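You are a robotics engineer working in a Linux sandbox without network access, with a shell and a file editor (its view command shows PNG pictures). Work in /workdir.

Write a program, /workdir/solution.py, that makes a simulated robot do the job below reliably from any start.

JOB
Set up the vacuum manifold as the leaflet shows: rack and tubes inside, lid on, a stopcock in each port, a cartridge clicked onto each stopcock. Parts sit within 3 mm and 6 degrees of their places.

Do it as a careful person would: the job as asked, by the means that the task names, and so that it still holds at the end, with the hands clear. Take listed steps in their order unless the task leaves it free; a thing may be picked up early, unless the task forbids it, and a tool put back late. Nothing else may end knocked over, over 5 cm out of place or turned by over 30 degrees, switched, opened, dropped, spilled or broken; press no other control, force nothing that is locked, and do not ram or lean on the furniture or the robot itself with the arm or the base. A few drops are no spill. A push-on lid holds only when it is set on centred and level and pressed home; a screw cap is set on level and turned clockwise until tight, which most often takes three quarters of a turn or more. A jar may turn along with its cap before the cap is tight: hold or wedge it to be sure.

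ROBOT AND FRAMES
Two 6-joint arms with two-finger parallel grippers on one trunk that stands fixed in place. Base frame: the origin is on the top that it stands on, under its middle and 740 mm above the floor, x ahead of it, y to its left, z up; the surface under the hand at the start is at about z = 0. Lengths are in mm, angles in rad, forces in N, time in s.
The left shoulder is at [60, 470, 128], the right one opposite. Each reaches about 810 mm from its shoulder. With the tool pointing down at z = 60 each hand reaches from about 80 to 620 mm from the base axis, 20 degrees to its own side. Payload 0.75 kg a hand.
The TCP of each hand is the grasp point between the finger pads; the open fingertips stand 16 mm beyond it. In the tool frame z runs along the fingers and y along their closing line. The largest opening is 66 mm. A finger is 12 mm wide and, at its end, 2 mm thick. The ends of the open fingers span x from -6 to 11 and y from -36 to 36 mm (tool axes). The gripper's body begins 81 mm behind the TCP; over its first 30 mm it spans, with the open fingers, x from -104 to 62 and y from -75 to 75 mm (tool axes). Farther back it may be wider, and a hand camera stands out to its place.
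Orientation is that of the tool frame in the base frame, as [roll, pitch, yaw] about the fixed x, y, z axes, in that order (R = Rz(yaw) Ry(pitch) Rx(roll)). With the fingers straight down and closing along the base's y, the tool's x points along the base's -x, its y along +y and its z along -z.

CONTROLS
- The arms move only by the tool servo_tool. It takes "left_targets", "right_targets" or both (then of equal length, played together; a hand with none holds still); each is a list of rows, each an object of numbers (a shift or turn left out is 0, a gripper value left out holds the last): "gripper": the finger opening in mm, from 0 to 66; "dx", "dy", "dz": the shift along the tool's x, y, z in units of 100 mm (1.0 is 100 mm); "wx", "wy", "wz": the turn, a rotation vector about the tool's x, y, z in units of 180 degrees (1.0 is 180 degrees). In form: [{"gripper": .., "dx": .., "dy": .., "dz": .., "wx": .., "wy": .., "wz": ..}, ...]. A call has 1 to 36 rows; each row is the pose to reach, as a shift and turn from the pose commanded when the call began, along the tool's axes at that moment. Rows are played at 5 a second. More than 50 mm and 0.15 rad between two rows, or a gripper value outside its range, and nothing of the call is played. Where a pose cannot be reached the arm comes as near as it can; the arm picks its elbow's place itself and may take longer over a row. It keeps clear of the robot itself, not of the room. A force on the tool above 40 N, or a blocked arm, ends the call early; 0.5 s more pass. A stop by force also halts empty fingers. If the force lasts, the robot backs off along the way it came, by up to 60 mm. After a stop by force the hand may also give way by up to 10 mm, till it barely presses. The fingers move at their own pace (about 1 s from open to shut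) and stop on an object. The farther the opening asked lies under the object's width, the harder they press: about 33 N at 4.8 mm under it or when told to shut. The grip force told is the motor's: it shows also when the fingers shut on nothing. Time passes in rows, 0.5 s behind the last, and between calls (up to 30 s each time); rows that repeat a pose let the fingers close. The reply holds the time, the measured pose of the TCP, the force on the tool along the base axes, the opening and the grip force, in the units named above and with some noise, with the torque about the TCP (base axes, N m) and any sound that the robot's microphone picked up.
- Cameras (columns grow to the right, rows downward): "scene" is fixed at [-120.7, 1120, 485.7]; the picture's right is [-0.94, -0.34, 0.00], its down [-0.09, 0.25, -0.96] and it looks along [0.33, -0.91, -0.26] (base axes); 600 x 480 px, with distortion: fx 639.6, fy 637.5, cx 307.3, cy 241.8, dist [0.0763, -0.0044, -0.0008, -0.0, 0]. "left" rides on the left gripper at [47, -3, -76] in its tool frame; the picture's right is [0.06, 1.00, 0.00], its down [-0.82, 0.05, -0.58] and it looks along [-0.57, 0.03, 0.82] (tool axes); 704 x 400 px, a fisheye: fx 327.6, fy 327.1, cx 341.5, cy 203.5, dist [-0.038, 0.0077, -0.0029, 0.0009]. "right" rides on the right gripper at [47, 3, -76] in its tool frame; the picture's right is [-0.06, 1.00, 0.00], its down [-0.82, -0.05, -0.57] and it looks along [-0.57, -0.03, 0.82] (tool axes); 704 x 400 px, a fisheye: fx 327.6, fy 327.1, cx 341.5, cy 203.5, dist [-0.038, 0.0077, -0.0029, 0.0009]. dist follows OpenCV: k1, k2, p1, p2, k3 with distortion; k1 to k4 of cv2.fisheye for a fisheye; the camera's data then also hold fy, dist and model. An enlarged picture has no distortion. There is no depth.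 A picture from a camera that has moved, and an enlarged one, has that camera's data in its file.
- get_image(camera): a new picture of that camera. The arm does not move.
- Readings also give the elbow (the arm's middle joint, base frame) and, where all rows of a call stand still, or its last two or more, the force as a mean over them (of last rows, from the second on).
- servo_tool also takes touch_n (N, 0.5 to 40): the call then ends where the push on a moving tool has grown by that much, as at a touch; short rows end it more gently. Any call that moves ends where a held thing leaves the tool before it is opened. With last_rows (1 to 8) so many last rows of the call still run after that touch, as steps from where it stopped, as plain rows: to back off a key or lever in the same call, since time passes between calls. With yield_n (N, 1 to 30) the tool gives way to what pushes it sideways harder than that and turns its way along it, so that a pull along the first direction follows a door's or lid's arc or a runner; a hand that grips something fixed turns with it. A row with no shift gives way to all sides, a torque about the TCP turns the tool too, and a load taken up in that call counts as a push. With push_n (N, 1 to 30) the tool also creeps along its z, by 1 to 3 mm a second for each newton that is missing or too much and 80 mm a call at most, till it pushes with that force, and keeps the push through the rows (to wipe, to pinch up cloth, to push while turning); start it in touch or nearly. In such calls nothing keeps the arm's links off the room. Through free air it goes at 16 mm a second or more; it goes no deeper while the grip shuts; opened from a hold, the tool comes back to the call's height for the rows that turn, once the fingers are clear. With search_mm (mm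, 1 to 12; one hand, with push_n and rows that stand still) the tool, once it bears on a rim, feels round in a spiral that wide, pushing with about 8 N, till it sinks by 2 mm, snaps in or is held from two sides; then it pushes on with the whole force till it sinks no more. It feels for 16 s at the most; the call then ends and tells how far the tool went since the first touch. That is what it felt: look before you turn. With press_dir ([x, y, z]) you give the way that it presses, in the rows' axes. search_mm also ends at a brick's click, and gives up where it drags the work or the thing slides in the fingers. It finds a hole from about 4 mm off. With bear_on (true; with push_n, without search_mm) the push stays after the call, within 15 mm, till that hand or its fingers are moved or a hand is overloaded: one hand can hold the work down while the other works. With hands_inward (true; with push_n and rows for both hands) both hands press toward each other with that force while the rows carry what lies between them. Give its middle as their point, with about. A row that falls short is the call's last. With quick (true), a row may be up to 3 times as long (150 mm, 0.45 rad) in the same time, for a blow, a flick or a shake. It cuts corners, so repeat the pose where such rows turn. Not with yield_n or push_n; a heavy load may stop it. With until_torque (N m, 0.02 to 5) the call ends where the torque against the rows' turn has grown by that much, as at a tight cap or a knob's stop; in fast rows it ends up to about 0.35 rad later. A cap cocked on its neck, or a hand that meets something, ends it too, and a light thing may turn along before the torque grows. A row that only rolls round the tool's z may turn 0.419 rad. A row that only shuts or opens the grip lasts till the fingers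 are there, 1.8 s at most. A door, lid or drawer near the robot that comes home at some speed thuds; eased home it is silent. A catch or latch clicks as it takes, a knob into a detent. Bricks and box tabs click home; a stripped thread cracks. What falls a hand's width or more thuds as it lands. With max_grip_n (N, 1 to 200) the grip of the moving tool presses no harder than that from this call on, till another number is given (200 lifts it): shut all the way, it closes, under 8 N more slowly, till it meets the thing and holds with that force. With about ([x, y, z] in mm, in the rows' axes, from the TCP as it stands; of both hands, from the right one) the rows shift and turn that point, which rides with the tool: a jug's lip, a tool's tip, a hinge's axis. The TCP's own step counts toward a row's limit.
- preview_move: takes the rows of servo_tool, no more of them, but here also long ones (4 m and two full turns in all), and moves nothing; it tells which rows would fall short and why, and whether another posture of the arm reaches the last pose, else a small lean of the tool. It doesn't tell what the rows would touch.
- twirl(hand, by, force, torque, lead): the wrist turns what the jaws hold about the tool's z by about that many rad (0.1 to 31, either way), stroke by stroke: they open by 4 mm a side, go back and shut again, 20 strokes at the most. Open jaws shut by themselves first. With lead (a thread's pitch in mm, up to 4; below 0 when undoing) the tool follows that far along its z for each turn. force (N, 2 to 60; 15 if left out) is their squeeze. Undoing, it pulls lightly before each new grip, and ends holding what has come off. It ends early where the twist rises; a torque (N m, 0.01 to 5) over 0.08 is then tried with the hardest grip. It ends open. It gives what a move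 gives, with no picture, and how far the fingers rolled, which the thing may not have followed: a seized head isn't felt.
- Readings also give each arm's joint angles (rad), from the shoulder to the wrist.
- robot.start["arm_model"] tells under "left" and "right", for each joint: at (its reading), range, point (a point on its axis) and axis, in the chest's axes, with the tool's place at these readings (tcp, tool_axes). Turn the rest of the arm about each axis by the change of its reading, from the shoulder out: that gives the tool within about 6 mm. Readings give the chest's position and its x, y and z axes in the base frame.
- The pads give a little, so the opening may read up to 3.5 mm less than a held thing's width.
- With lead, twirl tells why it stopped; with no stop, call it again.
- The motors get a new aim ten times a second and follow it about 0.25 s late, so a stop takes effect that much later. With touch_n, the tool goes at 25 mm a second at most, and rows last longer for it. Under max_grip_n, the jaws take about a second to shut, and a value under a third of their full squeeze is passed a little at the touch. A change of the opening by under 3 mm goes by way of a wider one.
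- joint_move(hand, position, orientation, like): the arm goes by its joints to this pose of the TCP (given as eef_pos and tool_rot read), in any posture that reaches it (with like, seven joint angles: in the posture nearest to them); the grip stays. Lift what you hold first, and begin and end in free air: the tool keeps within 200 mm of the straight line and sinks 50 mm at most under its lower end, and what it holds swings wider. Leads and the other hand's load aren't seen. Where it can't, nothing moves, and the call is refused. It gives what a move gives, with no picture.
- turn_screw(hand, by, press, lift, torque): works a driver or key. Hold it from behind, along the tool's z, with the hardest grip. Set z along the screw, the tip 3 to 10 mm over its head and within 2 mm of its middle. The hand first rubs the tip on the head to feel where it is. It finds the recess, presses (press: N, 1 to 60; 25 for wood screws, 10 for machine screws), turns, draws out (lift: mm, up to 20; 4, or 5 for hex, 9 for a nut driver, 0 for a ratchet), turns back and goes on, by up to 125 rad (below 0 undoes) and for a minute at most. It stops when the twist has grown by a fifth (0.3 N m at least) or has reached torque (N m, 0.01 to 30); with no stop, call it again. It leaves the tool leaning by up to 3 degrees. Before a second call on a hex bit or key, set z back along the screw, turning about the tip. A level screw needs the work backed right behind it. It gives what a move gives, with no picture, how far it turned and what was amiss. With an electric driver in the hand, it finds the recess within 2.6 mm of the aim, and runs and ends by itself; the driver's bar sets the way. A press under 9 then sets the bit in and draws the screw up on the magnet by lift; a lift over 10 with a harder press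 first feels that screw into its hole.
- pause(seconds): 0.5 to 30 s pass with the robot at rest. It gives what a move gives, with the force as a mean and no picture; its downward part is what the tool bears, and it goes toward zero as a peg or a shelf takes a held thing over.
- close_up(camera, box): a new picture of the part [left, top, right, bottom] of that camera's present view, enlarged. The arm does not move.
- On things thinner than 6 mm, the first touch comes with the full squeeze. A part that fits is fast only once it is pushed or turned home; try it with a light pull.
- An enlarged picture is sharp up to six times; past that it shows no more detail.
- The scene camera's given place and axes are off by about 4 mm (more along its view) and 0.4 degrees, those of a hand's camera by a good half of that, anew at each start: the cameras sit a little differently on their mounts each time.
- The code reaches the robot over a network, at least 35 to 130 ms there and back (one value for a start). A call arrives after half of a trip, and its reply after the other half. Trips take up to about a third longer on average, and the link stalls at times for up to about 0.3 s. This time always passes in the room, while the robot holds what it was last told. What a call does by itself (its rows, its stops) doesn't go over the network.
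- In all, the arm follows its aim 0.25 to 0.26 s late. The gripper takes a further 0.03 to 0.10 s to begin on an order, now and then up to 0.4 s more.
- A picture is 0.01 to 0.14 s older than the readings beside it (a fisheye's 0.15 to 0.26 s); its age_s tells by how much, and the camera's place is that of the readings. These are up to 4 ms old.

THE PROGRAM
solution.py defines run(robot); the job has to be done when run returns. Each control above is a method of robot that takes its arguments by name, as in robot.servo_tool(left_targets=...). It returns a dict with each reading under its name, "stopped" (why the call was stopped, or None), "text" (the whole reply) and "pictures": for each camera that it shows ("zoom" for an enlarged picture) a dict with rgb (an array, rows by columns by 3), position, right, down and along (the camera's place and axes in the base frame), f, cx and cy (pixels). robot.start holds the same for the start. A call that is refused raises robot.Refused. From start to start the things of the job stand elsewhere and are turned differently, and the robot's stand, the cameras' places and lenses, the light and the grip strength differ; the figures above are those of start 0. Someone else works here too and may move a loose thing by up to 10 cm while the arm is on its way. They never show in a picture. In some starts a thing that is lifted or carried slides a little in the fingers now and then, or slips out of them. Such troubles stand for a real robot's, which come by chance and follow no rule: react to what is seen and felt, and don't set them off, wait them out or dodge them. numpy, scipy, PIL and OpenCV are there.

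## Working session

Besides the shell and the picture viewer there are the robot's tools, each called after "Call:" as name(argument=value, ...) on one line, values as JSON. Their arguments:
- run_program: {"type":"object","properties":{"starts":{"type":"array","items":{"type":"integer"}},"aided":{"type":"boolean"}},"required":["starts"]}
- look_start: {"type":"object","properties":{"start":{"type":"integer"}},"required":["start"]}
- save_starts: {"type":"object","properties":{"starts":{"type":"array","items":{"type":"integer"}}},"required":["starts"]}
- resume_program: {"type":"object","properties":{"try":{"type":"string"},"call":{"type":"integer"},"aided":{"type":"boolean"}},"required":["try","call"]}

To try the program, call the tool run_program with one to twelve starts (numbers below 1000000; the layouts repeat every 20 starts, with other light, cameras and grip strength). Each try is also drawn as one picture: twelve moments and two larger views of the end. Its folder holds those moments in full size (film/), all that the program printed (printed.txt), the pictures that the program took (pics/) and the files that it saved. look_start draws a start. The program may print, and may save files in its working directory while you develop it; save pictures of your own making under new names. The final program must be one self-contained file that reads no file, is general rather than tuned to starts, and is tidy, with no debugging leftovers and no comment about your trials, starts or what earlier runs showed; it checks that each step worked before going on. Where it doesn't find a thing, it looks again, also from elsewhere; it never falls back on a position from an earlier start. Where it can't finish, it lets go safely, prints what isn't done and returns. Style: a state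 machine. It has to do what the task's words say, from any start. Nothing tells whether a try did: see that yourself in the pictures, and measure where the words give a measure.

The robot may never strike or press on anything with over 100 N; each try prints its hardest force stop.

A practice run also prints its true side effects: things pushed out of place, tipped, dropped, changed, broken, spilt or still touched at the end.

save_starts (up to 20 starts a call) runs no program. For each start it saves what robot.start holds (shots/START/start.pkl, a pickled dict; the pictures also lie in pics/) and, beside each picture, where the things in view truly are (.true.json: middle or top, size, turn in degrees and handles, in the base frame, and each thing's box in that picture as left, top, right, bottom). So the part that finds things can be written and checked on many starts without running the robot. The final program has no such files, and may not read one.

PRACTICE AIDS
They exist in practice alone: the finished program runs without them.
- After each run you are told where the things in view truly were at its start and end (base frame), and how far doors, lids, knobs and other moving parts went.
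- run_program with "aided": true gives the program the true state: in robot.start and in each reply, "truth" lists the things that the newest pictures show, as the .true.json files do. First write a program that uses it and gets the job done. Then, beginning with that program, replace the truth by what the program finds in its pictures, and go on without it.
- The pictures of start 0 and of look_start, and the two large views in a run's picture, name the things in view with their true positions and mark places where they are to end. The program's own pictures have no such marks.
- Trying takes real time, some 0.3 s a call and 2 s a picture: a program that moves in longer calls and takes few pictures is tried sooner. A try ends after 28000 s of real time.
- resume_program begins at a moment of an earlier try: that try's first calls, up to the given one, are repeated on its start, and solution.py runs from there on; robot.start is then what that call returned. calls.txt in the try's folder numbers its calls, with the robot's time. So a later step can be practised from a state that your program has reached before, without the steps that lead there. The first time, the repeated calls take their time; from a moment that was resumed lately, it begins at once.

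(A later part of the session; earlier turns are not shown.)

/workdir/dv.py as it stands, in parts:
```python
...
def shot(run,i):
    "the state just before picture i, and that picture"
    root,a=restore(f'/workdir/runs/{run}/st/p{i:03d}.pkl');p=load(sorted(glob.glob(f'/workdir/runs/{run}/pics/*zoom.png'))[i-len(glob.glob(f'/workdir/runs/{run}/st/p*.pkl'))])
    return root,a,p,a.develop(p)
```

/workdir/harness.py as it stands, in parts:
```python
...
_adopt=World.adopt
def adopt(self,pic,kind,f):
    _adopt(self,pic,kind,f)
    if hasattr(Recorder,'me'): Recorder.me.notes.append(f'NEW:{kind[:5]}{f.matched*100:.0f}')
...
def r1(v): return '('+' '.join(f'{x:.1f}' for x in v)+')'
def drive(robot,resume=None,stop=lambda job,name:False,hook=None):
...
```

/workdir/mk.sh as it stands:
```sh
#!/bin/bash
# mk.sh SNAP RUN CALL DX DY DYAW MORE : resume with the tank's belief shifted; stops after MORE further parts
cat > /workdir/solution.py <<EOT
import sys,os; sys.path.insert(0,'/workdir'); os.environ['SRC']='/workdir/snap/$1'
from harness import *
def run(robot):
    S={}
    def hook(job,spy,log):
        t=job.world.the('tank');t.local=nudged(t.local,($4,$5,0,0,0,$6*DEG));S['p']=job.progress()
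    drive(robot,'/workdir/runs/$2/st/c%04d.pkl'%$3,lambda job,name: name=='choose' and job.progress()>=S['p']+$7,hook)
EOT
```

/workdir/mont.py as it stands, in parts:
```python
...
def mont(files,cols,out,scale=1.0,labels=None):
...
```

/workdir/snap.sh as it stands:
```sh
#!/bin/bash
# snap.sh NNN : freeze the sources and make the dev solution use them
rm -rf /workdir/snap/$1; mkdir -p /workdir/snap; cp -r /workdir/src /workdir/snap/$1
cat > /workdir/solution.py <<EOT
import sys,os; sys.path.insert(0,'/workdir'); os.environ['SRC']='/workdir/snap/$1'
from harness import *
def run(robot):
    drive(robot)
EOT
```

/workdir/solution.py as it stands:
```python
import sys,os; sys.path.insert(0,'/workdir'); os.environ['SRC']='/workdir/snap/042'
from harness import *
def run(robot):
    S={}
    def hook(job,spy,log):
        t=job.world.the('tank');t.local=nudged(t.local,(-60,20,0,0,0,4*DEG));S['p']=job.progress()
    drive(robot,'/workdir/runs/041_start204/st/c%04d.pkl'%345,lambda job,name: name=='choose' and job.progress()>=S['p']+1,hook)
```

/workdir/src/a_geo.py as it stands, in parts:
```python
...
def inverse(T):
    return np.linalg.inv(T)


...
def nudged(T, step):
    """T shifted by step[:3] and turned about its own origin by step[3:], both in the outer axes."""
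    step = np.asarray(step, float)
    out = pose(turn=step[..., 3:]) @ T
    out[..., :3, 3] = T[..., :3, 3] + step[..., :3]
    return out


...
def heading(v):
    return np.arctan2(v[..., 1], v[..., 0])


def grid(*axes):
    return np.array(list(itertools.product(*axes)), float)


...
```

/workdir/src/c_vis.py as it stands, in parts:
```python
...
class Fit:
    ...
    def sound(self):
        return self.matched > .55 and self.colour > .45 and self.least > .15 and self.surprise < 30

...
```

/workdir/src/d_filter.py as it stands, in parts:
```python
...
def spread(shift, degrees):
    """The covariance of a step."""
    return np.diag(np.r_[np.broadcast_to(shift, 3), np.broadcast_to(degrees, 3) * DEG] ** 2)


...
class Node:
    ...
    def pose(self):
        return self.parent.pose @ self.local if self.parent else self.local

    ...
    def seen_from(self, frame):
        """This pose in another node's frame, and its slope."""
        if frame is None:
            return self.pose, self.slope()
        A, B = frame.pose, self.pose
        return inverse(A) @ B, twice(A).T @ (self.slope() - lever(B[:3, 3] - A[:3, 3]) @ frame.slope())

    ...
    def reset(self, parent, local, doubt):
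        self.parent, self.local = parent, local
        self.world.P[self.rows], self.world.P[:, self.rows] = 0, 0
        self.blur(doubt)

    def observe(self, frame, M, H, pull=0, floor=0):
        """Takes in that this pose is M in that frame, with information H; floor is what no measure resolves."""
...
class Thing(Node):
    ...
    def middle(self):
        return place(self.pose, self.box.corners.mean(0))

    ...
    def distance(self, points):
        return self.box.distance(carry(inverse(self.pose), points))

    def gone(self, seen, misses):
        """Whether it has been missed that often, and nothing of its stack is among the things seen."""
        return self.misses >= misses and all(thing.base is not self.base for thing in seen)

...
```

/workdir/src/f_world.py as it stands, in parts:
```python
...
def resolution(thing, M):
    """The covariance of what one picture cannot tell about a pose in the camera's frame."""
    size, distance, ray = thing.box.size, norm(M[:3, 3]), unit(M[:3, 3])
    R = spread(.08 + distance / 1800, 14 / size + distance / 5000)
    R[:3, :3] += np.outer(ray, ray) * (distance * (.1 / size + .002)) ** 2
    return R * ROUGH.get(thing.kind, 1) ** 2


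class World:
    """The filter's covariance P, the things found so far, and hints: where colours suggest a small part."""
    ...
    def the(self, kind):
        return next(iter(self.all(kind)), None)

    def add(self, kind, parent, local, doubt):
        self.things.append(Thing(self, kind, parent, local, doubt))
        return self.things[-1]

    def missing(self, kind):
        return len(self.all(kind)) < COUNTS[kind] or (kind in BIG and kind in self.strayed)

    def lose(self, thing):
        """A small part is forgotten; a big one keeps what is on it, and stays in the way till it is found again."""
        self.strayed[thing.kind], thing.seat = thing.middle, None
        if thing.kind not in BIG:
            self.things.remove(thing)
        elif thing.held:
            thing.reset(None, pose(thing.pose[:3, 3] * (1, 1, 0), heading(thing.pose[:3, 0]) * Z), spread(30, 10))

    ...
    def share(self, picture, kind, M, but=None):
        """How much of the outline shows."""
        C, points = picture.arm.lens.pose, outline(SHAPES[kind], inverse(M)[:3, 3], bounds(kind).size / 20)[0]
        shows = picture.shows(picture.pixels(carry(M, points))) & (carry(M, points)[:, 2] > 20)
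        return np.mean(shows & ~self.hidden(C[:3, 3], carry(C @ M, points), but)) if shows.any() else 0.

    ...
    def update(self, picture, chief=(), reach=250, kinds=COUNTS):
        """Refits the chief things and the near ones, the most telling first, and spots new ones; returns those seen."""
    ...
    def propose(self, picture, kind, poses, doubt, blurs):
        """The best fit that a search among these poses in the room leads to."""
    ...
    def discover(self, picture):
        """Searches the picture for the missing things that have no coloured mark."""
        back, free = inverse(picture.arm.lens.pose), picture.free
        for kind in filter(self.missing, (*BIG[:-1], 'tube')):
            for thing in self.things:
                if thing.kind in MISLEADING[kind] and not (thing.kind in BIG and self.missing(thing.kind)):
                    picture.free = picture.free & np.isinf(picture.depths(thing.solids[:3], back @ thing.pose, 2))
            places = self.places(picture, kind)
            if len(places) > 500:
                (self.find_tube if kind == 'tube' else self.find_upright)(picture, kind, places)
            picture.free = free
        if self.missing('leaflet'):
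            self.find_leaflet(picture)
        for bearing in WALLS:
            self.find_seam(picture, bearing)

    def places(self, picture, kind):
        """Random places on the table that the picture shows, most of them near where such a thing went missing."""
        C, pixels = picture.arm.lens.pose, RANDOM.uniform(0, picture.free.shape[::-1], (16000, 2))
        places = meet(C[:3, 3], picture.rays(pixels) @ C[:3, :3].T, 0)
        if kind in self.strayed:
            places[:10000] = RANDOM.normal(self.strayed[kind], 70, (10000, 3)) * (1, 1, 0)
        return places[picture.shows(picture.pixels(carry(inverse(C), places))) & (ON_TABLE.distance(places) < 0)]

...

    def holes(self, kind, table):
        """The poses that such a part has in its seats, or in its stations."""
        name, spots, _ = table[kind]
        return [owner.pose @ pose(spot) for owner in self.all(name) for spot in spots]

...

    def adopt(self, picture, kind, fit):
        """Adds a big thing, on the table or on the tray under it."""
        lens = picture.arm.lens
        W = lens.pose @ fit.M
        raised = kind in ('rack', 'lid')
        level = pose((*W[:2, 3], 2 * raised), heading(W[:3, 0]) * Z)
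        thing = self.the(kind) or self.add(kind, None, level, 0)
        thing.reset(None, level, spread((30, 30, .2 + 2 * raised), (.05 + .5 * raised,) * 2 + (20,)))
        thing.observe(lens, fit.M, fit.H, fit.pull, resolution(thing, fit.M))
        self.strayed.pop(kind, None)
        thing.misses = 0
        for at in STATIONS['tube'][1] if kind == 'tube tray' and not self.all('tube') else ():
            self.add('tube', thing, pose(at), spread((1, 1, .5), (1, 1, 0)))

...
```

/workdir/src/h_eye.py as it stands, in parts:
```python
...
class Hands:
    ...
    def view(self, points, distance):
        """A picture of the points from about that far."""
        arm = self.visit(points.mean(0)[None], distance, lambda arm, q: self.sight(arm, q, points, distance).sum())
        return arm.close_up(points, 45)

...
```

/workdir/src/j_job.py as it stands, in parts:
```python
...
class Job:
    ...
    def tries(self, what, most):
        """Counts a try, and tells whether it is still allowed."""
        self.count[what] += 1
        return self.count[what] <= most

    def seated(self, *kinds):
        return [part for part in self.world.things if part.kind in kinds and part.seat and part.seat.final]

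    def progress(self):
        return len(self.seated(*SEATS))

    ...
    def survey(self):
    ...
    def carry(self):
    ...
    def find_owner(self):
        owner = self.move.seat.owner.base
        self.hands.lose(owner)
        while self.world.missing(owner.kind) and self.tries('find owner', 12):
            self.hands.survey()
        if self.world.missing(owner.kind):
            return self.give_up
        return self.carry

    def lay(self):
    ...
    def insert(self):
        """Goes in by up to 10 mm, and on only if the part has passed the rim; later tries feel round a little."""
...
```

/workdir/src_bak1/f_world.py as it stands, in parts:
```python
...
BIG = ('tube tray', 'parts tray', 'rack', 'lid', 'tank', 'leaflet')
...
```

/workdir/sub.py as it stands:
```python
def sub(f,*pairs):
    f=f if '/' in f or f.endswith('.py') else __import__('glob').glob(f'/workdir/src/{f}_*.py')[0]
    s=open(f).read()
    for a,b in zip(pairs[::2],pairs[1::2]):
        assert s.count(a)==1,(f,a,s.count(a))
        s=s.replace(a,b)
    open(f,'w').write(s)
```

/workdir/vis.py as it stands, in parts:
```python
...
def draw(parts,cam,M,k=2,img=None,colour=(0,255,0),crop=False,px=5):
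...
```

Call:
resume_program(try="041_start204", call=143, aided=true)

```text
start 204: the program ran to its end; ended at 427 s after 50 calls; force stops 0; side effects: none; picture: runs/044_start204/film.png
truly, at the start (base frame, mm): vacuum tank middle [333.0, 7.0, 61.0], turned -173.0 degrees; collection rack middle [181.0, 258.0, 52.0], turned -96.0 degrees; collection tube middle [302.0, 307.0, 49.0], turned -96.0 degrees; collection tube middle [295.0, 245.0, 49.0], turned -96.0 degrees; collection tube middle [288.0, 184.0, 49.0], turned -96.0 degrees; collection tube middle [386.0, 297.0, 49.0], turned -96.0 degrees; collection tube middle [380.0, 236.0, 49.0], turned -96.0 degrees; collection tube middle [373.0, 174.0, 49.0], turned -96.0 degrees; manifold lid middle [245.0, -280.0, 24.0], turned -90.0 degrees; stopcock middle [120.0, -135.0, 19.0], turned -70.0 degrees; stopcock middle [531.0, -397.0, 12.0], turned 85.0 degrees; stopcock middle [412.0, -96.0, 19.0], turned -167.0 degrees; stopcock middle [487.0, -26.0, 19.0], turned -56.0 degrees; stopcock middle [406.0, -301.0, 23.0], turned -155.0 degrees; stopcock middle [322.0, -156.0, 19.0], turned -49.0 degrees; extraction cartridge middle [405.0, -242.0, 12.0], turned -23.0 degrees
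truly, at the end (base frame, mm): vacuum tank middle [333.0, 7.0, 61.0], turned -173.0 degrees; collection rack middle [334.0, -2.0, 63.0], turned 6.0 degrees; collection tube middle [301.0, 307.0, 49.0], turned -96.0 degrees; collection tube middle [295.0, 246.0, 49.0], turned -96.0 degrees; collection tube middle [288.0, 184.0, 49.0], turned -96.0 degrees; collection tube middle [415.0, 8.0, 64.0], turned -104.0 degrees; collection tube middle [386.0, 3.0, 64.0], turned -84.0 degrees; collection tube middle [373.0, 175.0, 49.0], turned -147.0 degrees; manifold lid middle [245.0, -280.0, 24.0], turned -90.0 degrees; stopcock middle [120.0, -135.0, 19.0], turned -70.0 degrees; stopcock middle [531.0, -397.0, 12.0], turned 85.0 degrees; stopcock middle [412.0, -96.0, 19.0], turned -167.0 degrees; stopcock middle [487.0, -26.0, 19.0], turned -56.0 degrees; stopcock middle [406.0, -301.0, 23.0], turned -155.0 degrees; stopcock middle [322.0, -156.0, 19.0], turned -49.0 degrees; extraction cartridge middle [405.0, -242.0, 12.0], turned -23.0 degrees
cpu 12 [1, 2, 0, 0, 0] troubles 0
```

```bash
cd /workdir; grep -v "TEXT.*head pan" $(ls -d runs/* | tail -1)/log.txt | cut -c1-260; ./mk.sh 042 041_start204 345 -60 20 4 1
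```

```text
c143 p0 323s carry (-11.3 -107.2 93.7)(-17.6 -2.3 -2.6) tube*-7(c0.7l0.1s3) tank-1(c0.1l0.1s0) rack-1(c0.1l0.1s3) tube-1(c0.1l0.2s0) rack-1(c0.0l0.0s6) tube-0(c0.0l0.0s0)
c148 p2 393s find_owner cpu8 rack-1(c0.0l0.1s0) pT+8 tT+7 lid+9 leafl+7 rack-1(c0.0l0.1s0) pT+8 tT+8 lid+8 leafl+7 rack-2(c0.1l0.1s0) tT-5(c0.5l0.3s2) lid-5(c0.5l0.2s1) rack-2(c0.1l0.2s0) lid+8 pT+8 tT+8 rack-1(c0.0l0.1s0) lid+8 pT+6 tT+7 lid+9 rack-2(c0.0l0.4
c174 p14 393s give_up 
c174 p14 394s recover 
c175 p14 396s lift (0.3 -0.5 -0.2)(0.3 0.1 0.0) gap 14.6 tube*-7(c0.7l0.1s1) tube*-7(c0.7l0.1s1)
c178 p16 404s carry (-5.6 8.3 53.8)(5.2 5.5 -0.1) tube*+8 tT+10
c181 p17 407s align (0.4 -0.2 41.1)(-0.1 -0.2 -0.1) tube*+8 tT+10
c183 p18 417s insert (0.8 -0.9 2.6)(-0.1 -0.2 -0.1) 
c186 p18 419s press (0.3 0.1 0.4)(0.6 0.6 -0.3) tube*+9 tT+10
c189 p19 424s release (-0.9 -0.4 0.6)(0.6 0.8 -0.4) 
c191 p19 424s check (-0.4 0.6 0.5)(0.2 0.2 -0.4) tube+9 tT+10
c192 p20 424s choose 
c192 p20 427s finish 
!! not done: 4 of 6 tube(s) not seen in place
!! not done: 1 of 1 lid(s) not seen in place
!! not done: 6 of 6 stopcock(s) not seen in place
!! not done: 6 of 6 cartridge(s) not seen in place
c193 p20 427s report 
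```

Call:
resume_program(try="041_start204", call=345, aided=true)

```text
start 204: the program ran to its end; ended at 782 s after 34 calls; force stops 0; side effects: none; picture: runs/045_start204/film.png
truly, at the start (base frame, mm): vacuum tank middle [333.0, 7.0, 61.0], turned -173.0 degrees; collection rack middle [181.0, 258.0, 52.0], turned -96.0 degrees; collection tube middle [302.0, 307.0, 49.0], turned -96.0 degrees; collection tube middle [295.0, 245.0, 49.0], turned -96.0 degrees; collection tube middle [288.0, 184.0, 49.0], turned -96.0 degrees; collection tube middle [386.0, 297.0, 49.0], turned -96.0 degrees; collection tube middle [380.0, 236.0, 49.0], turned -96.0 degrees; collection tube middle [373.0, 174.0, 49.0], turned -96.0 degrees; manifold lid middle [245.0, -280.0, 24.0], turned -90.0 degrees; stopcock middle [120.0, -135.0, 19.0], turned -70.0 degrees; stopcock middle [531.0, -397.0, 12.0], turned 85.0 degrees; stopcock middle [412.0, -96.0, 19.0], turned -167.0 degrees; stopcock middle [487.0, -26.0, 19.0], turned -56.0 degrees; stopcock middle [406.0, -301.0, 23.0], turned -155.0 degrees; stopcock middle [322.0, -156.0, 19.0], turned -49.0 degrees; extraction cartridge middle [405.0, -242.0, 12.0], turned -23.0 degrees
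truly, at the end (base frame, mm): vacuum tank middle [333.0, 7.0, 61.0], turned -173.0 degrees; collection rack middle [331.0, -2.0, 63.0], turned 7.0 degrees; collection tube middle [280.0, -9.0, 64.0], turned -103.0 degrees; collection tube middle [308.0, -4.0, 64.0], turned -96.0 degrees; collection tube middle [249.0, -11.0, 64.0], turned -94.0 degrees; collection tube middle [412.0, 8.0, 64.0], turned -104.0 degrees; collection tube middle [383.0, 3.0, 64.0], turned -83.0 degrees; collection tube middle [353.0, 1.0, 64.0], turned -84.0 degrees; manifold lid middle [333.0, -4.0, 134.0], turned 7.0 degrees; stopcock middle [281.0, -6.0, 151.0], turned -174.0 degrees; stopcock middle [531.0, -397.0, 12.0], turned 85.0 degrees; stopcock middle [412.0, -96.0, 19.0], turned -167.0 degrees; stopcock middle [487.0, -26.0, 19.0], turned -56.0 degrees; stopcock middle [384.0, 6.0, 151.0], turned -173.0 degrees; stopcock middle [252.0, -9.0, 151.0], turned 173.0 degrees; extraction cartridge middle [405.0, -242.0, 12.0], turned -23.0 degrees
cpu 8 [1, 6, 1, 3, 0] troubles 0
```

```bash
cd /workdir; grep -v "TEXT.*head pan" $(ls -d runs/* | tail -1)/log.txt | cut -c1-260
```

```text
c345 p0 709s carry (-1.4 36.0 78.2)(-2.0 8.9 4.3) stopc*-5(c0.2l0.2s1) lid-1(c0.1l0.0s0) stopc-0(c0.0l0.0s0)
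c349 p2 754s find_owner lid-2(c0.2l0.3s0) pT+7 tT+8 leafl+6 lid-2(c0.2l0.2s0) pT+8 lid-1(c0.1l0.1s0) pT+8 lid-2(c0.2l0.2s0) tT+8 lid-2(c0.2l0.2s0) pT+8 tT+9 pT+8 tT+7 leafl+6 pT+7 lid-2(c0.2l0.2s0) NEW:tank73
c366 p9 764s carry (2.4 0.1 33.4)(0.1 -0.3 0.3) stopc*-6(c0.5l0.1s1) lid+8
c369 p10 766s align (0.8 1.8 18.8)(0.4 -0.1 0.1) stopc*-5(c0.4l0.1s1) lid+7
c371 p11 774s insert (-0.7 0.1 1.7)(-0.1 0.1 0.3) 
c373 p11 777s press (-0.6 0.5 -0.3)(0.2 -0.1 0.2) stopc*-5(c0.5l0.2s2) lid+7
c376 p12 782s release (-0.8 -1.7 -0.2)(-0.3 0.1 0.3) 
c378 p12 782s check (-0.2 0.5 0.1)(-0.1 1.2 -13.6) stopc+8 lid+7 tank+6 stopc-4(c0.3l0.2s1)
```

```bash
cd /workdir; cat > q.py <<'E'
from harness import *
run=sys.argv[1];fs=[]
_pr=World.propose
def pr(self,pic,kind,*a):
    f=_pr(self,pic,kind,*a);W=pic.arm.lens.pose@f.M
    print('   ',kind,r1(W[:3,3]),round(heading(W[:3,0])/DEG),f'm{f.matched:.2f} c{f.colour:.2f} l{f.least:.2f} s{f.surprise:.0f} share{self.share(pic,kind,f.M,self.the(kind)):.2f}');return f
World.propose=pr
for i in range(int(sys.argv[2]),int(sys.argv[3])):
    job,a,p,pic=shot(run,i);w=job.world
    print(i,a.side,r1(a.lens.pose[:3,3]))
    w.discover(pic);print('      missing' if w.missing('tank') else '      FOUND '+r1(w.the('tank').pose[:3,3]))
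    f=f'/tmp/o{len(fs):02d}.png';cv2.imwrite(f,draw(p['rgb'],pic,w,.62,only=('tank',)));fs.append(f)
mont(fs,4,'v/a.png',1)
E
OMP_NUM_THREADS=1 python q.py 044_start204 2 14
```

```text
2 right (155.1 -109.4 414.7)
    tank (362.8 -5.2 0.6) -153 m0.21 c0.06 l0.08 s0 share0.75
      missing
3 right (98.6 -121.5 422.8)
    tank (337.3 -12.0 -11.7) -173 m0.30 c0.31 l0.17 s1 share0.75
      missing
4 right (447.3 -247.7 276.2)
    tank (232.2 855.7 -15.7) -161 m0.54 c0.54 l0.20 s0 share1.00
      missing
5 right (234.7 -49.0 464.0)
    tank (309.0 -7.4 -4.1) 6 m0.56 c0.00 l0.08 s1 share0.62
      missing
6 right (511.7 -521.8 385.9)
    tank (336.6 -66.6 -4.7) -1 m0.14 c0.00 l0.08 s0 share0.69
      missing
7 right (594.8 -377.2 213.2)
      missing
8 right (279.0 -511.2 452.2)
    tank (391.6 787.0 -10.1) 166 m0.53 c0.53 l0.18 s0 share0.65
      missing
9 right (573.4 -464.8 361.3)
    tank (444.0 -363.4 -7.5) 3 m0.25 c0.25 l0.07 s0 share0.40
      missing
10 right (300.6 -52.8 389.9)
    tank (336.1 -1.3 -6.0) -174 m0.68 c0.67 l0.17 s1 share0.87
      FOUND (334.3 -3.5 -0.0)
11 right (218.8 -351.6 426.8)
    tank (380.6 774.9 -13.8) 169 m0.43 c0.43 l0.20 s1 share1.00
      missing
12 right (187.6 -485.2 445.1)
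    tank (427.5 16.7 -2.9) 61 m0.28 c0.00 l0.11 s0 share0.53
      missing
13 right (580.1 -310.9 232.8)
    tank (636.0 -99.9 9.2) -25 m0.17 c0.00 l0.09 s0 share0.52
      missing
```

View /workdir/v/a.png

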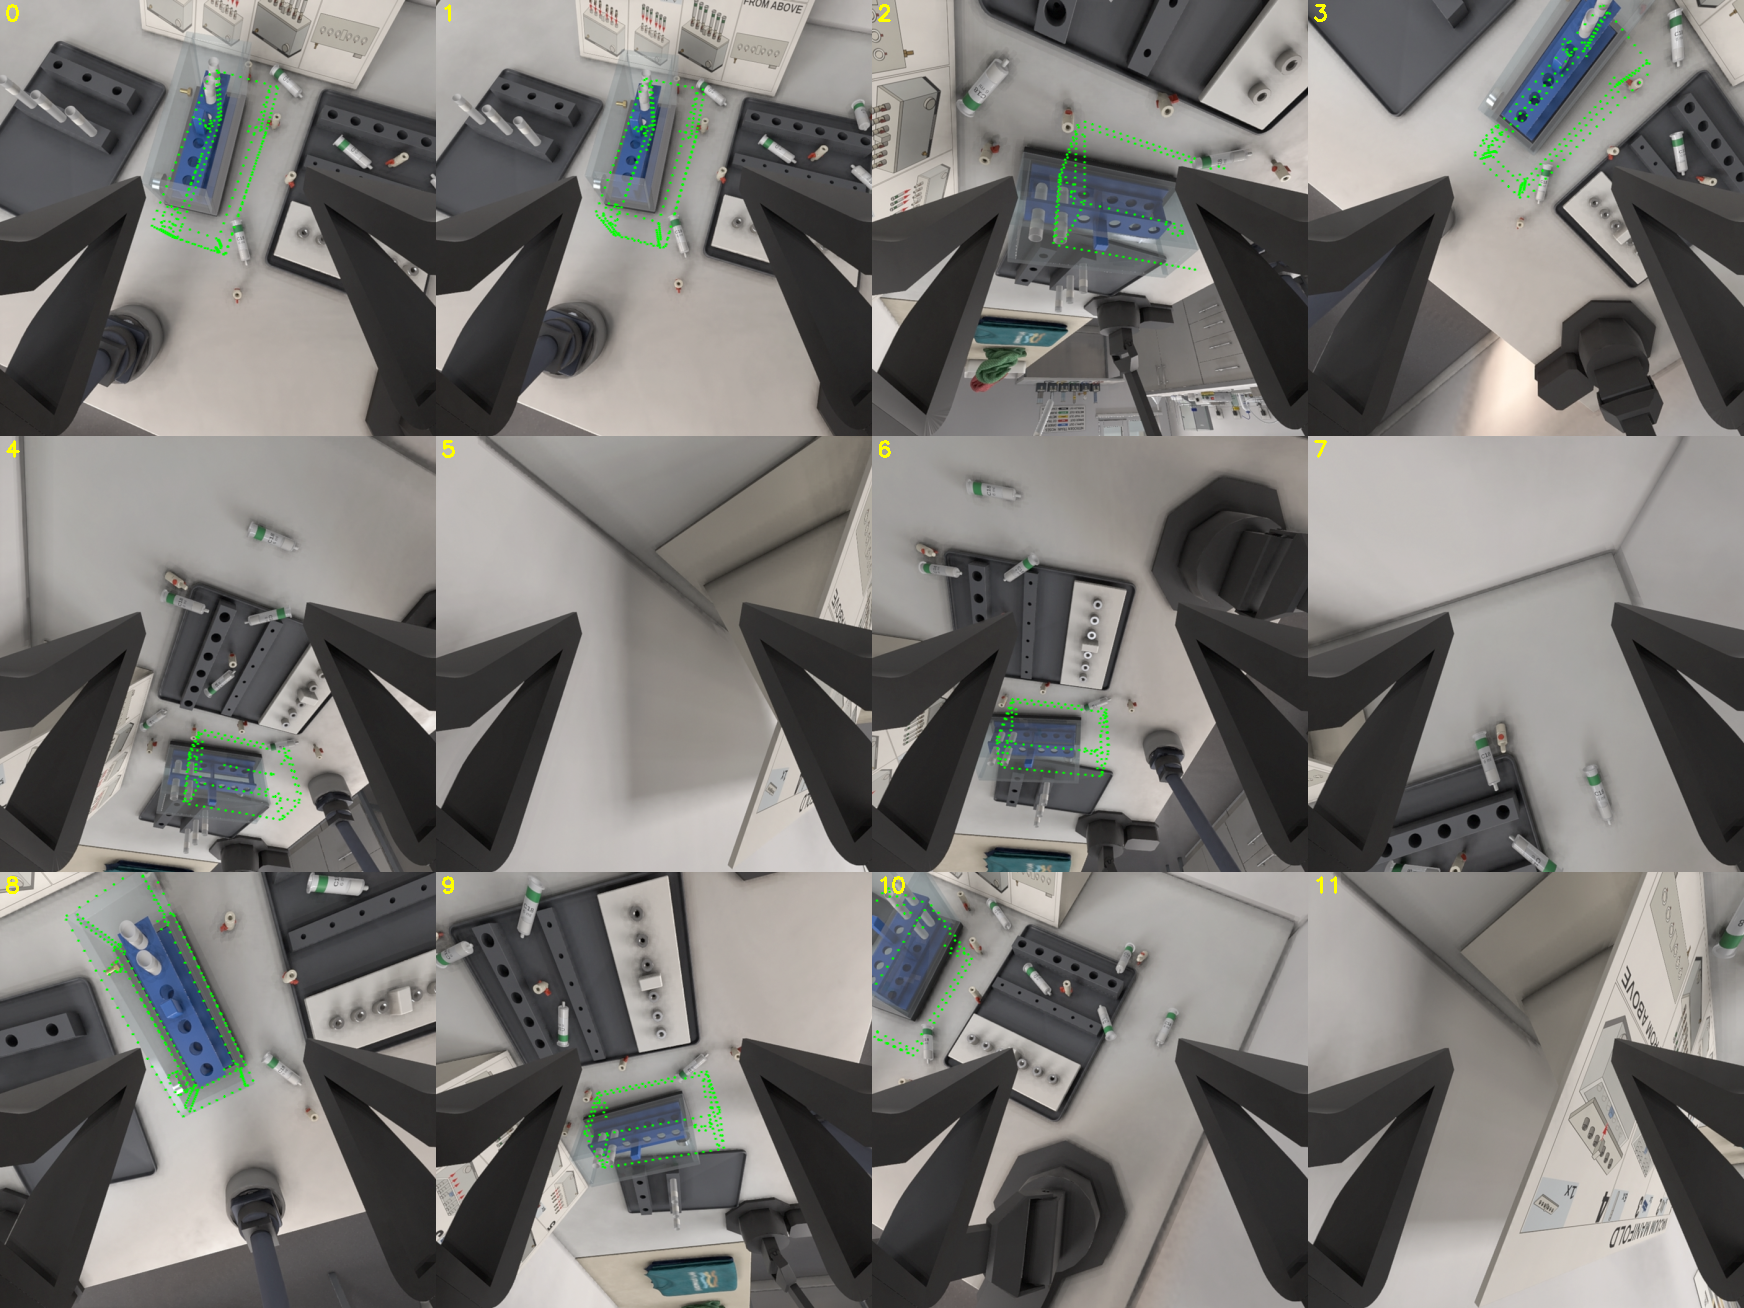

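```bash
cd /workdir; cat > q2.py <<'E'
from sub import sub
sub('f','''            if len(places) > 500:
                (self.find_tube if kind == 'tube' else self.find_upright)(picture, kind, places)
''','''            if len(places) > 500:
                finder = self.find_tube if kind == 'tube' else self.find_stack if self.top(kind) else self.find_upright
                finder(picture, kind, places)
''','''    def holes(self, kind, table):
''','''    def top(self, kind):
        """The highest big thing that is seated in or on the one of that kind."""
        riders = [thing for thing in self.things if thing.kind in BIG and thing.seat and thing.seat.owner.kind == kind]
        return max(riders, key=lambda thing: thing.middle[2], default=None)

    def find_stack(self, picture, kind, places):
        """What has moved with a big thing on it is found by that; the second fit allows for the parts that ride along."""
        base, top, lens = self.the(kind), self.top(kind), picture.arm.lens
        before, yaws = base.local, RANDOM.normal(heading(base.pose[:3, 0]), 15 * DEG, len(places))
        poses = pose(places, np.outer(yaws, Z)) @ top.local
        for blurs in (12, 12, 8, 5, 3, 2), (3, 2):
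            fit = self.propose(picture, top.kind, poses, spread((10, 10, 3), (1, 1, 6)) * blurs[0] / 12, blurs)
            base.local = levelled(lens.pose @ fit.M @ inverse(top.local), 0)
            poses = top.pose[None]
        if fit.sound() and fit.matched > .65 and self.share(picture, top.kind, fit.M, top) > .4:
            self.adopt(picture, kind, fit, top)
        else:
            base.local = before

    def holes(self, kind, table):
''','''    def adopt(self, picture, kind, fit):
        """Adds a big thing, on the table or on the tray under it."""
        lens = picture.arm.lens
        W = lens.pose @ fit.M
        raised = kind in ('rack', 'lid')
        level = pose((*W[:2, 3], 2 * raised), heading(W[:3, 0]) * Z)
        thing = self.the(kind) or self.add(kind, None, level, 0)
        thing.reset(None, level, spread((30, 30, .2 + 2 * raised), (.05 + .5 * raised,) * 2 + (20,)))
        thing.observe(lens, fit.M, fit.H, fit.pull, resolution(thing, fit.M))
''','''    def adopt(self, picture, kind, fit, top=None):
        """Adds a big thing, on the table or on the tray under it; the fit is its own, or that of the thing on top."""
        lens, raised = picture.arm.lens, kind in ('rack', 'lid')
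        level = top.parent.local if top else levelled(lens.pose @ fit.M, 2 * raised)
        thing = self.the(kind) or self.add(kind, None, level, 0)
        thing.reset(None, level, spread((30, 30, .2 + 2 * raised), (.05 + .5 * raised,) * 2 + (20,)))
        (top or thing).observe(lens, fit.M, fit.H, fit.pull, resolution(thing, fit.M))
''','''thing.reset(None, pose(thing.pose[:3, 3] * (1, 1, 0), heading(thing.pose[:3, 0]) * Z), spread(30, 10))''','''thing.reset(None, levelled(thing.pose, 0), spread(30, 10))''')
sub('a','''def grid(*axes):''','''def levelled(T, height):
    return pose((*T[:2, 3], height), heading(T[:3, 0]) * Z)


def grid(*axes):''')
sub('j','''        self.hands.lose(owner)
        while self.world.missing(owner.kind) and self.tries('find owner', 12):
            self.hands.survey()
        if self.world.missing(owner.kind):
            return self.give_up
        return self.carry
''','''        self.hands.lose(owner)
        self.hands.survey()
        if not self.world.missing(owner.kind):
            return self.carry
        return self.find_owner if self.tries(('find owner', self.progress()), 16) else self.give_up
''')
E
python q2.py; OMP_NUM_THREADS=1 python q.py 044_start204 2 14;OMP_NUM_THREADS=1 python q.py 045_start204 2 9
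```

```text
2 right (155.1 -109.4 414.7)
    rack (333.9 -2.7 16.0) -174 m0.79 c0.93 l0.64 s0 share0.92
    rack (333.9 -3.2 16.2) -174 m0.83 c0.97 l0.74 s0 share0.97
2 left (62.0 214.8 372.7)
    lid (195.7 46.8 116.2) -173 m0.29 c0.29 l0.12 s0 share0.92
    lid (204.9 46.7 114.5) -174 m0.31 c0.31 l0.13 s0 share0.85
      missing
3 left (71.1 5.4 400.7)
    lid (59.2 -14.9 118.9) -174 m0.25 c0.25 l0.06 s0 share0.86
    lid (61.7 -16.5 114.0) -174 m0.19 c0.19 l0.03 s0 share0.78
      missing
4 left (322.3 -47.0 311.8)
    lid (142.9 -211.4 114.3) 166 m0.20 c0.20 l0.10 s0 share0.88
    lid (113.7 -201.3 114.5) 164 m0.19 c0.19 l0.07 s0 share0.88
      missing
5 left (306.5 276.1 421.0)
    lid (318.3 59.9 118.5) -178 m0.20 c0.20 l0.10 s0 share0.99
    lid (355.1 50.3 111.9) -174 m0.31 c0.31 l0.08 s0 share0.88
      missing
6 left (302.3 242.4 424.4)
    lid (44.7 -277.1 115.6) -147 m0.26 c0.26 l0.16 s0 share1.00
    lid (76.1 -261.8 115.6) -146 m0.26 c0.26 l0.21 s0 share0.91
      missing
7 left (481.2 511.1 256.5)
    lid (479.8 341.2 116.0) -172 m0.25 c0.25 l0.06 s0 share0.69
    lid (455.4 332.6 114.0) -172 m0.20 c0.20 l0.04 s0 share0.57
      missing
8 left (501.9 184.6 284.9)
    lid (130.5 -248.2 102.0) -147 m0.32 c0.32 l0.16 s0 share1.00
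    lid (105.9 -262.3 113.4) -143 m0.28 c0.28 l0.09 s0 share0.80
      missingTraceback (most recent call last):
  File "/workdir/q.py", line 11, in <module>
    w.discover(pic);print('      missing' if w.missing('tank') else '      FOUND '+r1(w.the('tank').pose[:3,3]))
    ~~~~~~~~~~^^^^^
  File "/workdir/src/f_world.py", line 200, in discover
    finder(picture, kind, places)
    ~~~~~~^^^^^^^^^^^^^^^^^^^^^^^
  File "/workdir/src/f_world.py", line 247, in find_stack
    self.adopt(picture, kind, fit, top)
    ~~~~~~~~~~^^^^^^^^^^^^^^^^^^^^^^^^^
TypeError: adopt() takes 4 positional arguments but 5 were given
```

```bash
cd /workdir; sed -i 's/def adopt(self,pic,kind,f):/def adopt(self,pic,kind,f,*a):/; s/_adopt(self,pic,kind,f)/_adopt(self,pic,kind,f,*a)/' harness.py; OMP_NUM_THREADS=1 python q.py 044_start204 2 14 | grep -v "^    rack"; sed -i "s/only=('tank',)/only=('tank','lid')/" q.py; OMP_NUM_THREADS=1 python q.py 045_start204 2 9 >/dev/null
```

```text
2 right (155.1 -109.4 414.7)
      FOUND (333.9 -5.2 0.0)
3 right (98.6 -121.5 422.8)
      FOUND (334.4 -4.3 0.0)
4 right (447.3 -247.7 276.2)
      missing
5 right (234.7 -49.0 464.0)
      FOUND (332.1 -5.9 0.0)
6 right (511.7 -521.8 385.9)
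      missing
7 right (594.8 -377.2 213.2)
      missing
8 right (279.0 -511.2 452.2)
      missing
9 right (573.4 -464.8 361.3)
      missing
10 right (300.6 -52.8 389.9)
      FOUND (334.0 -4.1 0.0)
11 right (218.8 -351.6 426.8)
      FOUND (332.7 -5.4 -0.0)
12 right (187.6 -485.2 445.1)
      missing
13 right (580.1 -310.9 232.8)
      missing
```

View /workdir/v/a.png

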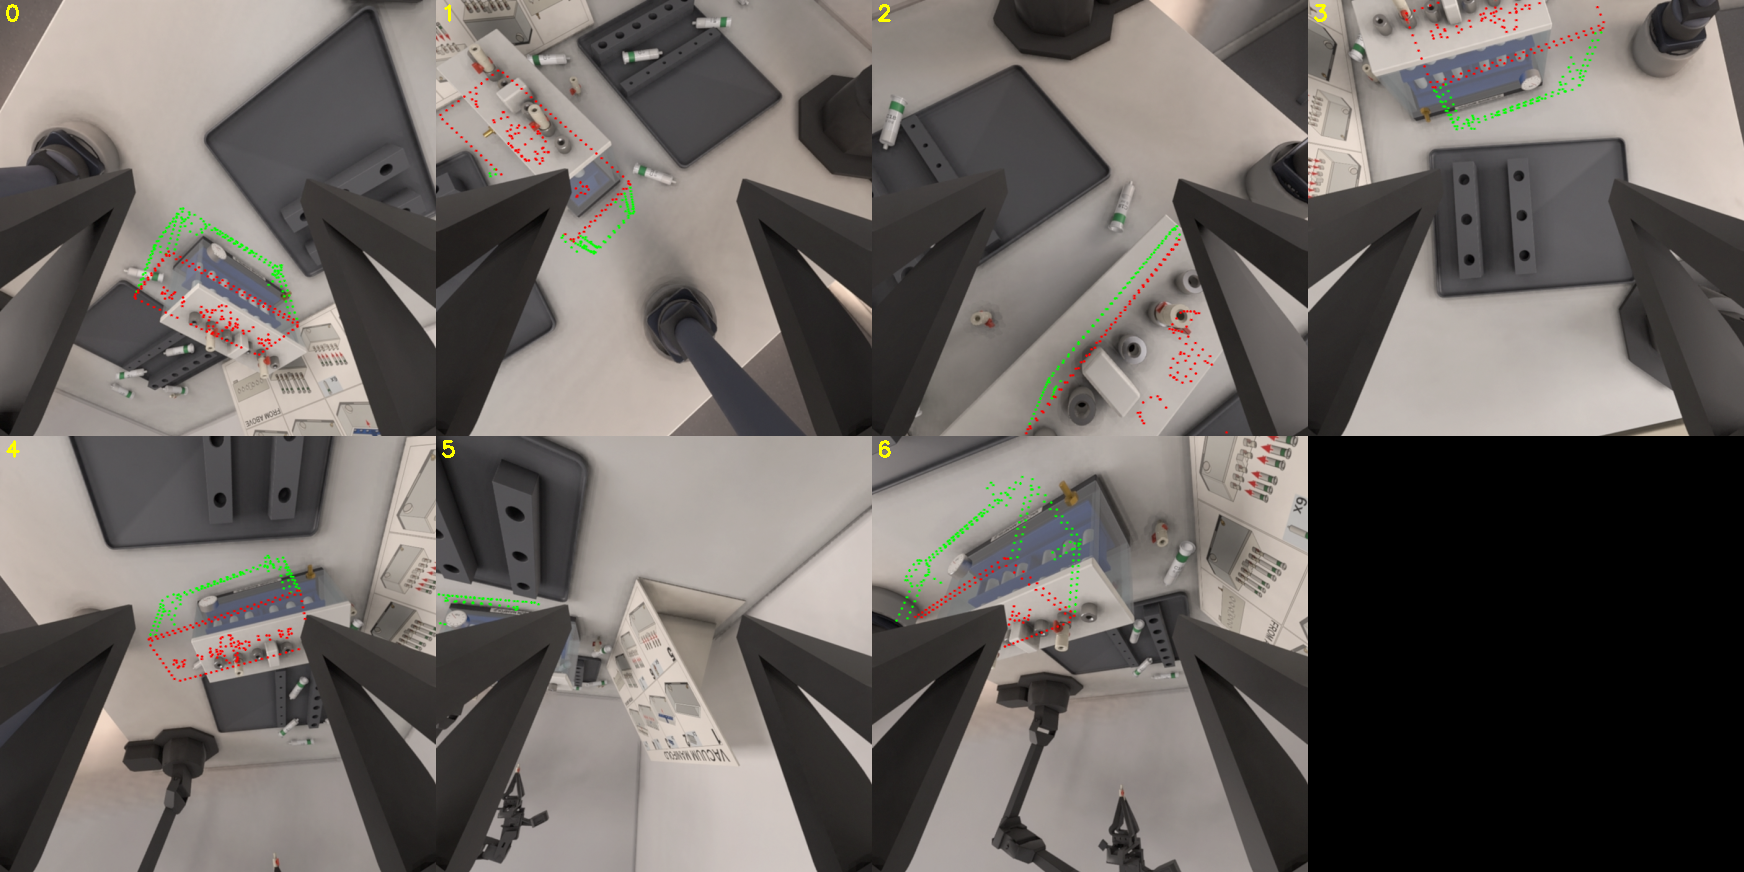

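```bash
cd /workdir; cat > q2.py <<'E'
from sub import sub
import re
s=open('src/f_world.py').read()
a=s.index('    def top(self, kind):');b=s.index('    def holes(self, kind, table):')
s=s[:a]+'''    def find_stack(self, picture, kind, places):
        """Looks for what has moved by each big thing of its stack; a second fit allows for all that rides along."""
        base, lens = self.the(kind), picture.arm.lens
        before = base.local
        starts = pose(places, np.outer(RANDOM.normal(heading(before[:3, 0]), 15 * DEG, len(places)), Z))
        for member in self.stack(kind):
            local = member.seen_from(base)[0]
            poses = starts @ local
            for blurs in (12, 12, 8, 5, 3, 2), (3, 2):
                fit = self.propose(picture, member.kind, poses, spread((10, 10, 3), (1, 1, 6)) * blurs[0] / 12, blurs)
                base.local = levelled(lens.pose @ fit.M @ inverse(local), 0)
                poses = member.pose[None]
            if fit.sound() and fit.matched > .65 and self.share(picture, member.kind, fit.M, member) > .4:
                return self.adopt(picture, kind, fit, member)
            base.local = before

'''+s[b:]
open('src/f_world.py','w').write(s)
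sub('f','''            places = self.places(picture, kind)
            if len(places) > 500:
                finder = self.find_tube if kind == 'tube' else self.find_stack if self.top(kind) else self.find_upright
                finder(picture, kind, places)
''','''            places = self.places(picture, kind)
            if len(places) > 500 and len(self.stack(kind)) > 1:
                self.find_stack(picture, kind, places)
            elif len(places) > 500:
                (self.find_tube if kind == 'tube' else self.find_upright)(picture, kind, places)
''','''    def add(self, kind, parent, local, doubt):
''','''    def stack(self, kind):
        """The big thing of that kind, and the big ones in and on it."""
        return [thing for thing in self.things if thing.kind in BIG and thing.base.kind == kind]

    def add(self, kind, parent, local, doubt):
''','''    def adopt(self, picture, kind, fit, top=None):
        """Adds a big thing, on the table or on the tray under it; the fit is its own, or that of the thing on top."""
''','''    def adopt(self, picture, kind, fit, member=None):
        """Adds a big thing, on the table or on the tray under it; the fit is its own, or a member's of its stack."""
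''','level = top.parent.local if top else','level = member.base.local if member else','(top or thing).observe','(member or thing).observe')
E
python q2.py; OMP_NUM_THREADS=1 python q.py 044_start204 2 14 ;  OMP_NUM_THREADS=1 python q.py 045_start204 2 9
```

```text
2 right (155.1 -109.4 414.7)
    rack (333.9 -2.7 16.0) -174 m0.79 c0.93 l0.64 s0 share0.92
    rack (333.9 -3.2 16.2) -174 m0.83 c0.97 l0.74 s0 share0.97
      FOUND (333.9 -5.2 0.0)
3 right (98.6 -121.5 422.8)
    rack (332.1 -2.3 18.5) -174 m0.75 c0.86 l0.53 s0 share0.92
    rack (334.1 -2.6 15.2) -174 m0.80 c0.97 l0.66 s0 share0.96
      FOUND (334.4 -4.3 0.0)
4 right (447.3 -247.7 276.2)
    rack (336.2 -15.5 19.5) 173 m0.25 c0.22 l0.19 s0 share0.81
    rack (335.8 -16.0 17.1) 175 m0.26 c0.19 l0.17 s0 share0.91
    tank (333.7 -1.6 -0.3) -174 m0.69 c0.69 l0.34 s0 share0.41
    tank (333.5 -0.9 1.0) -174 m0.74 c0.74 l0.55 s0 share0.39
      missing
5 right (234.7 -49.0 464.0)
    rack (332.2 -4.5 14.9) -174 m0.98 c1.00 l0.85 s0 share0.96
    rack (332.1 -4.5 15.0) -174 m0.98 c1.00 l0.90 s0 share0.94
      FOUND (332.1 -5.9 0.0)
6 right (511.7 -521.8 385.9)
    rack (361.8 -20.8 19.7) 168 m0.26 c0.14 l0.20 s0 share0.75
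    rack (357.6 -14.0 14.2) 169 m0.24 c0.17 l0.18 s0 share0.84
    tank (333.5 -3.0 1.2) -174 m0.52 c0.52 l0.46 s0 share0.37
    tank (332.7 -1.5 0.0) -174 m0.65 c0.65 l0.50 s0 share0.52
      missing
7 right (594.8 -377.2 213.2)
    rack (658.7 -245.3 6.2) 173 m0.10 c0.01 l0.07 s0 share0.82
    rack (624.9 -243.2 14.1) 176 m0.08 c0.00 l0.04 s0 share0.65
    tank (640.9 -172.3 -4.1) 179 m0.45 c0.45 l0.05 s0 share0.56
    tank (648.7 -178.5 0.7) -180 m0.42 c0.42 l0.11 s0 share0.41
      missing
8 right (279.0 -511.2 452.2)
    rack (333.0 -3.9 18.9) -171 m0.59 c0.57 l0.44 s1 share0.70
    rack (334.4 -3.1 16.6) -173 m0.63 c0.61 l0.44 s0 share0.80
    tank (17.9 466.1 5.9) 160 m0.30 c0.30 l0.18 s0 share0.93
    tank (21.0 468.1 1.0) 161 m0.18 c0.18 l0.12 s0 share0.78
      missing
9 right (573.4 -464.8 361.3)
    rack (525.3 -403.2 19.3) -174 m0.10 c0.03 l0.02 s0 share0.80
    rack (528.0 -400.1 15.8) -180 m0.18 c0.00 l0.05 s1 share0.78
    tank (535.1 -416.6 -4.4) 155 m0.07 c0.00 l0.00 s0 share0.61
    tank (535.7 -415.7 -0.1) 156 m0.06 c0.00 l0.00 s0 share0.59
      missing
10 right (300.6 -52.8 389.9)
    rack (334.4 -2.2 15.4) -174 m0.91 c0.98 l0.68 s0 share0.98
    rack (334.2 -2.2 15.5) -174 m0.93 c1.00 l0.83 s0 share0.96
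      FOUND (334.0 -4.1 0.0)
11 right (218.8 -351.6 426.8)
    rack (332.5 -3.6 14.3) -174 m0.74 c0.77 l0.64 s0 share0.85
    rack (332.5 -3.8 14.4) -174 m0.69 c0.64 l0.61 s0 share0.92
      FOUND (332.7 -5.4 -0.0)
12 right (187.6 -485.2 445.1)
    rack (337.4 -6.0 20.2) -174 m0.58 c0.44 l0.41 s1 share0.72
    rack (338.3 -3.6 17.1) -174 m0.60 c0.49 l0.46 s1 share0.80
    tank (339.9 -0.9 -0.2) -175 m0.60 c0.60 l0.38 s0 share0.35
    tank (337.6 -5.0 2.3) -173 m0.67 c0.67 l0.54 s0 share0.37
      missing
13 right (580.1 -310.9 232.8)
    rack (687.3 -172.7 14.1) 166 m0.09 c0.00 l0.03 s0 share0.85
    rack (662.0 -172.2 14.1) 167 m0.08 c0.01 l0.04 s0 share0.75
    tank (637.8 -87.7 -1.0) 175 m0.26 c0.26 l0.07 s0 share0.52
    tank (637.3 -87.9 -0.7) 176 m0.32 c0.32 l0.09 s0 share0.37
      missing
2 left (62.0 214.8 372.7)
    rack (329.2 -3.9 17.2) -174 m0.71 c0.81 l0.45 s0 share0.21
    rack (330.6 -4.6 15.1) -174 m0.67 c0.98 l0.63 s0 share0.70
      FOUND (331.3 -5.5 0.0)
3 left (71.1 5.4 400.7)
    rack (-37.6 10.8 9.3) -175 m0.02 c0.00 l0.01 s0 share0.32
    rack (-11.5 16.8 14.1) -172 m0.07 c0.00 l0.02 s0 share0.08
    tank (25.3 -5.4 5.9) 172 m0.18 c0.00 l0.04 s0 share0.68
    tank (25.6 -1.9 0.4) 174 m0.06 c0.00 l0.01 s0 share0.10
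    lid (58.0 -15.2 122.7) -174 m0.27 c0.27 l0.08 s1 share0.88
    lid (61.7 -14.2 114.6) -174 m0.25 c0.25 l0.09 s0 share0.78
      missing
4 left (322.3 -47.0 311.8)
    rack (318.5 30.6 16.3) 149 m0.07 c0.00 l0.00 s0 share0.24
    rack (311.1 32.0 15.0) 150 m0.00 c0.00 l0.00 s0 share0.00
    tank (315.3 -91.0 -0.3) -175 m0.17 c0.00 l0.06 s0 share0.77
    tank (315.3 -90.7 -0.0) -174 m0.01 c0.00 l0.00 s0 share0.12
    lid (138.0 -215.4 112.6) 169 m0.17 c0.17 l0.08 s0 share0.86
    lid (169.9 -225.5 114.1) 171 m0.16 c0.16 l0.04 s0 share0.71
      missing
5 left (306.5 276.1 421.0)
    rack (328.5 2.5 15.2) -161 m0.22 c0.24 l0.18 s0 share0.40
    rack (330.1 1.3 14.0) -159 m0.19 c0.16 l0.15 s0 share0.64
    tank (334.4 -4.5 -1.9) -174 m0.57 c0.93 l0.22 s0 share0.46
    tank (334.3 -3.9 -0.2) -174 m0.69 c0.86 l0.66 s0 share0.48
      FOUND (334.4 -3.7 -0.0)
6 left (302.3 242.4 424.4)
    rack (326.6 4.4 13.3) -161 m0.22 c0.21 l0.16 s0 share0.30
    rack (327.5 3.4 13.4) -160 m0.22 c0.26 l0.20 s0 share0.59
    tank (333.4 -4.8 -3.8) -176 m0.54 c0.93 l0.13 s0 share0.35
    tank (333.8 -5.4 -0.5) -174 m0.69 c0.86 l0.63 s0 share0.47
      FOUND (333.8 -5.0 -0.0)
7 left (481.2 511.1 256.5)
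    rack (285.1 119.7 11.4) -152 m0.11 c0.00 l0.03 s0 share0.36
    rack (282.9 126.1 13.6) -155 m0.14 c0.04 l0.08 s0 share0.25
    tank (351.8 80.4 -0.0) 180 m0.17 c0.00 l0.08 s0 share0.32
    tank (354.8 76.0 -1.4) 177 m0.18 c0.00 l0.07 s0 share0.31
    lid (510.3 356.8 110.0) -174 m0.21 c0.21 l0.03 s0 share0.69
    lid (505.3 363.0 113.4) -171 m0.20 c0.20 l0.04 s0 share0.61
      missing
8 left (501.9 184.6 284.9)
    rack (347.7 10.9 10.7) -165 m0.14 c0.03 l0.12 s0 share0.54
    rack (347.3 10.9 13.7) -167 m0.25 c0.16 l0.21 s0 share0.66
    tank (333.1 -6.1 -2.2) -174 m0.75 c0.87 l0.49 s0 share0.51
    tank (333.5 -5.4 -0.3) -174 m0.68 c0.72 l0.58 s0 share0.54
      FOUND (333.5 -5.0 -0.0)
```

```bash
cd /workdir; cat > q2.py <<'E'
from sub import sub
sub('j','''        """Whether the next part of that kind, or what it goes on, has yet to be found."""
        needed = ['tank', SEATS[kind][0]] + [kind] * (kind in BIG)
        return len(self.world.all(kind)) == len(self.seated(kind)) or any(map(self.world.missing, needed))
''','''        """Whether the next part of that kind, what it stands on, or the tank has yet to be found."""
        parts = self.world.all(kind)
        needed = ['tank'] + [part.base.kind for part in parts if part.base.kind in BIG]
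        return len(parts) == len(self.seated(kind)) or any(map(self.world.missing, needed))
''')
sub('h','''        picture = self.view(carry(part.pose, part.box.corners * 1.3), 240)
        if part not in self.world.update(picture, [part], 400) and not part.settled:
            self.lose(part)
''','''        seen = self.world.update(self.view(carry(part.pose, part.box.corners * 1.3), 240), [part], 400)
        if part.base.gone(seen, 2):
            self.lose(part.base)
        elif part not in seen and not part.settled:
            self.lose(part)
''')
E
python q2.py; ./snap.sh 046; cat > mk.sh <<'E'
#!/bin/bash
# mk.sh SNAP RUN CALL DX DY DYAW MORE KIND : resume with a belief shifted; stops after MORE further parts
cat > /workdir/solution.py <<EOT
import sys,os; sys.path.insert(0,'/workdir'); os.environ['SRC']='/workdir/snap/$1'
from harness import *
def run(robot):
    S={}
    def hook(job,spy,log):
        t=job.world.the('${8:-tank}');old=t.pose;on=[o for o in job.world.things if o is not t and not o.parent and t.kind=='parts tray' and t.distance(o.middle[None]*(1,1,0)+Z)[0]<0]
        t.local=nudged(t.local,($4,$5,0,0,0,$6*DEG));S['p']=job.progress()
        for o in on: o.local=t.pose@inverse(old)@o.local
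    drive(robot,'/workdir/runs/$2/st/c%04d.pkl'%$3,lambda job,name: name=='choose' and job.progress()>=S['p']+$7,hook)
EOT
E
cat > ll.sh <<'E'
grep -v "TEXT.*head pan" $(ls -d /workdir/runs/* | tail -1)/log.txt | cut -c1-${1:-200}
E
chmod +x ll.sh; ./mk.sh 046 041_start204 143 -50 -45 -5 1
```

```text
(no output)
```

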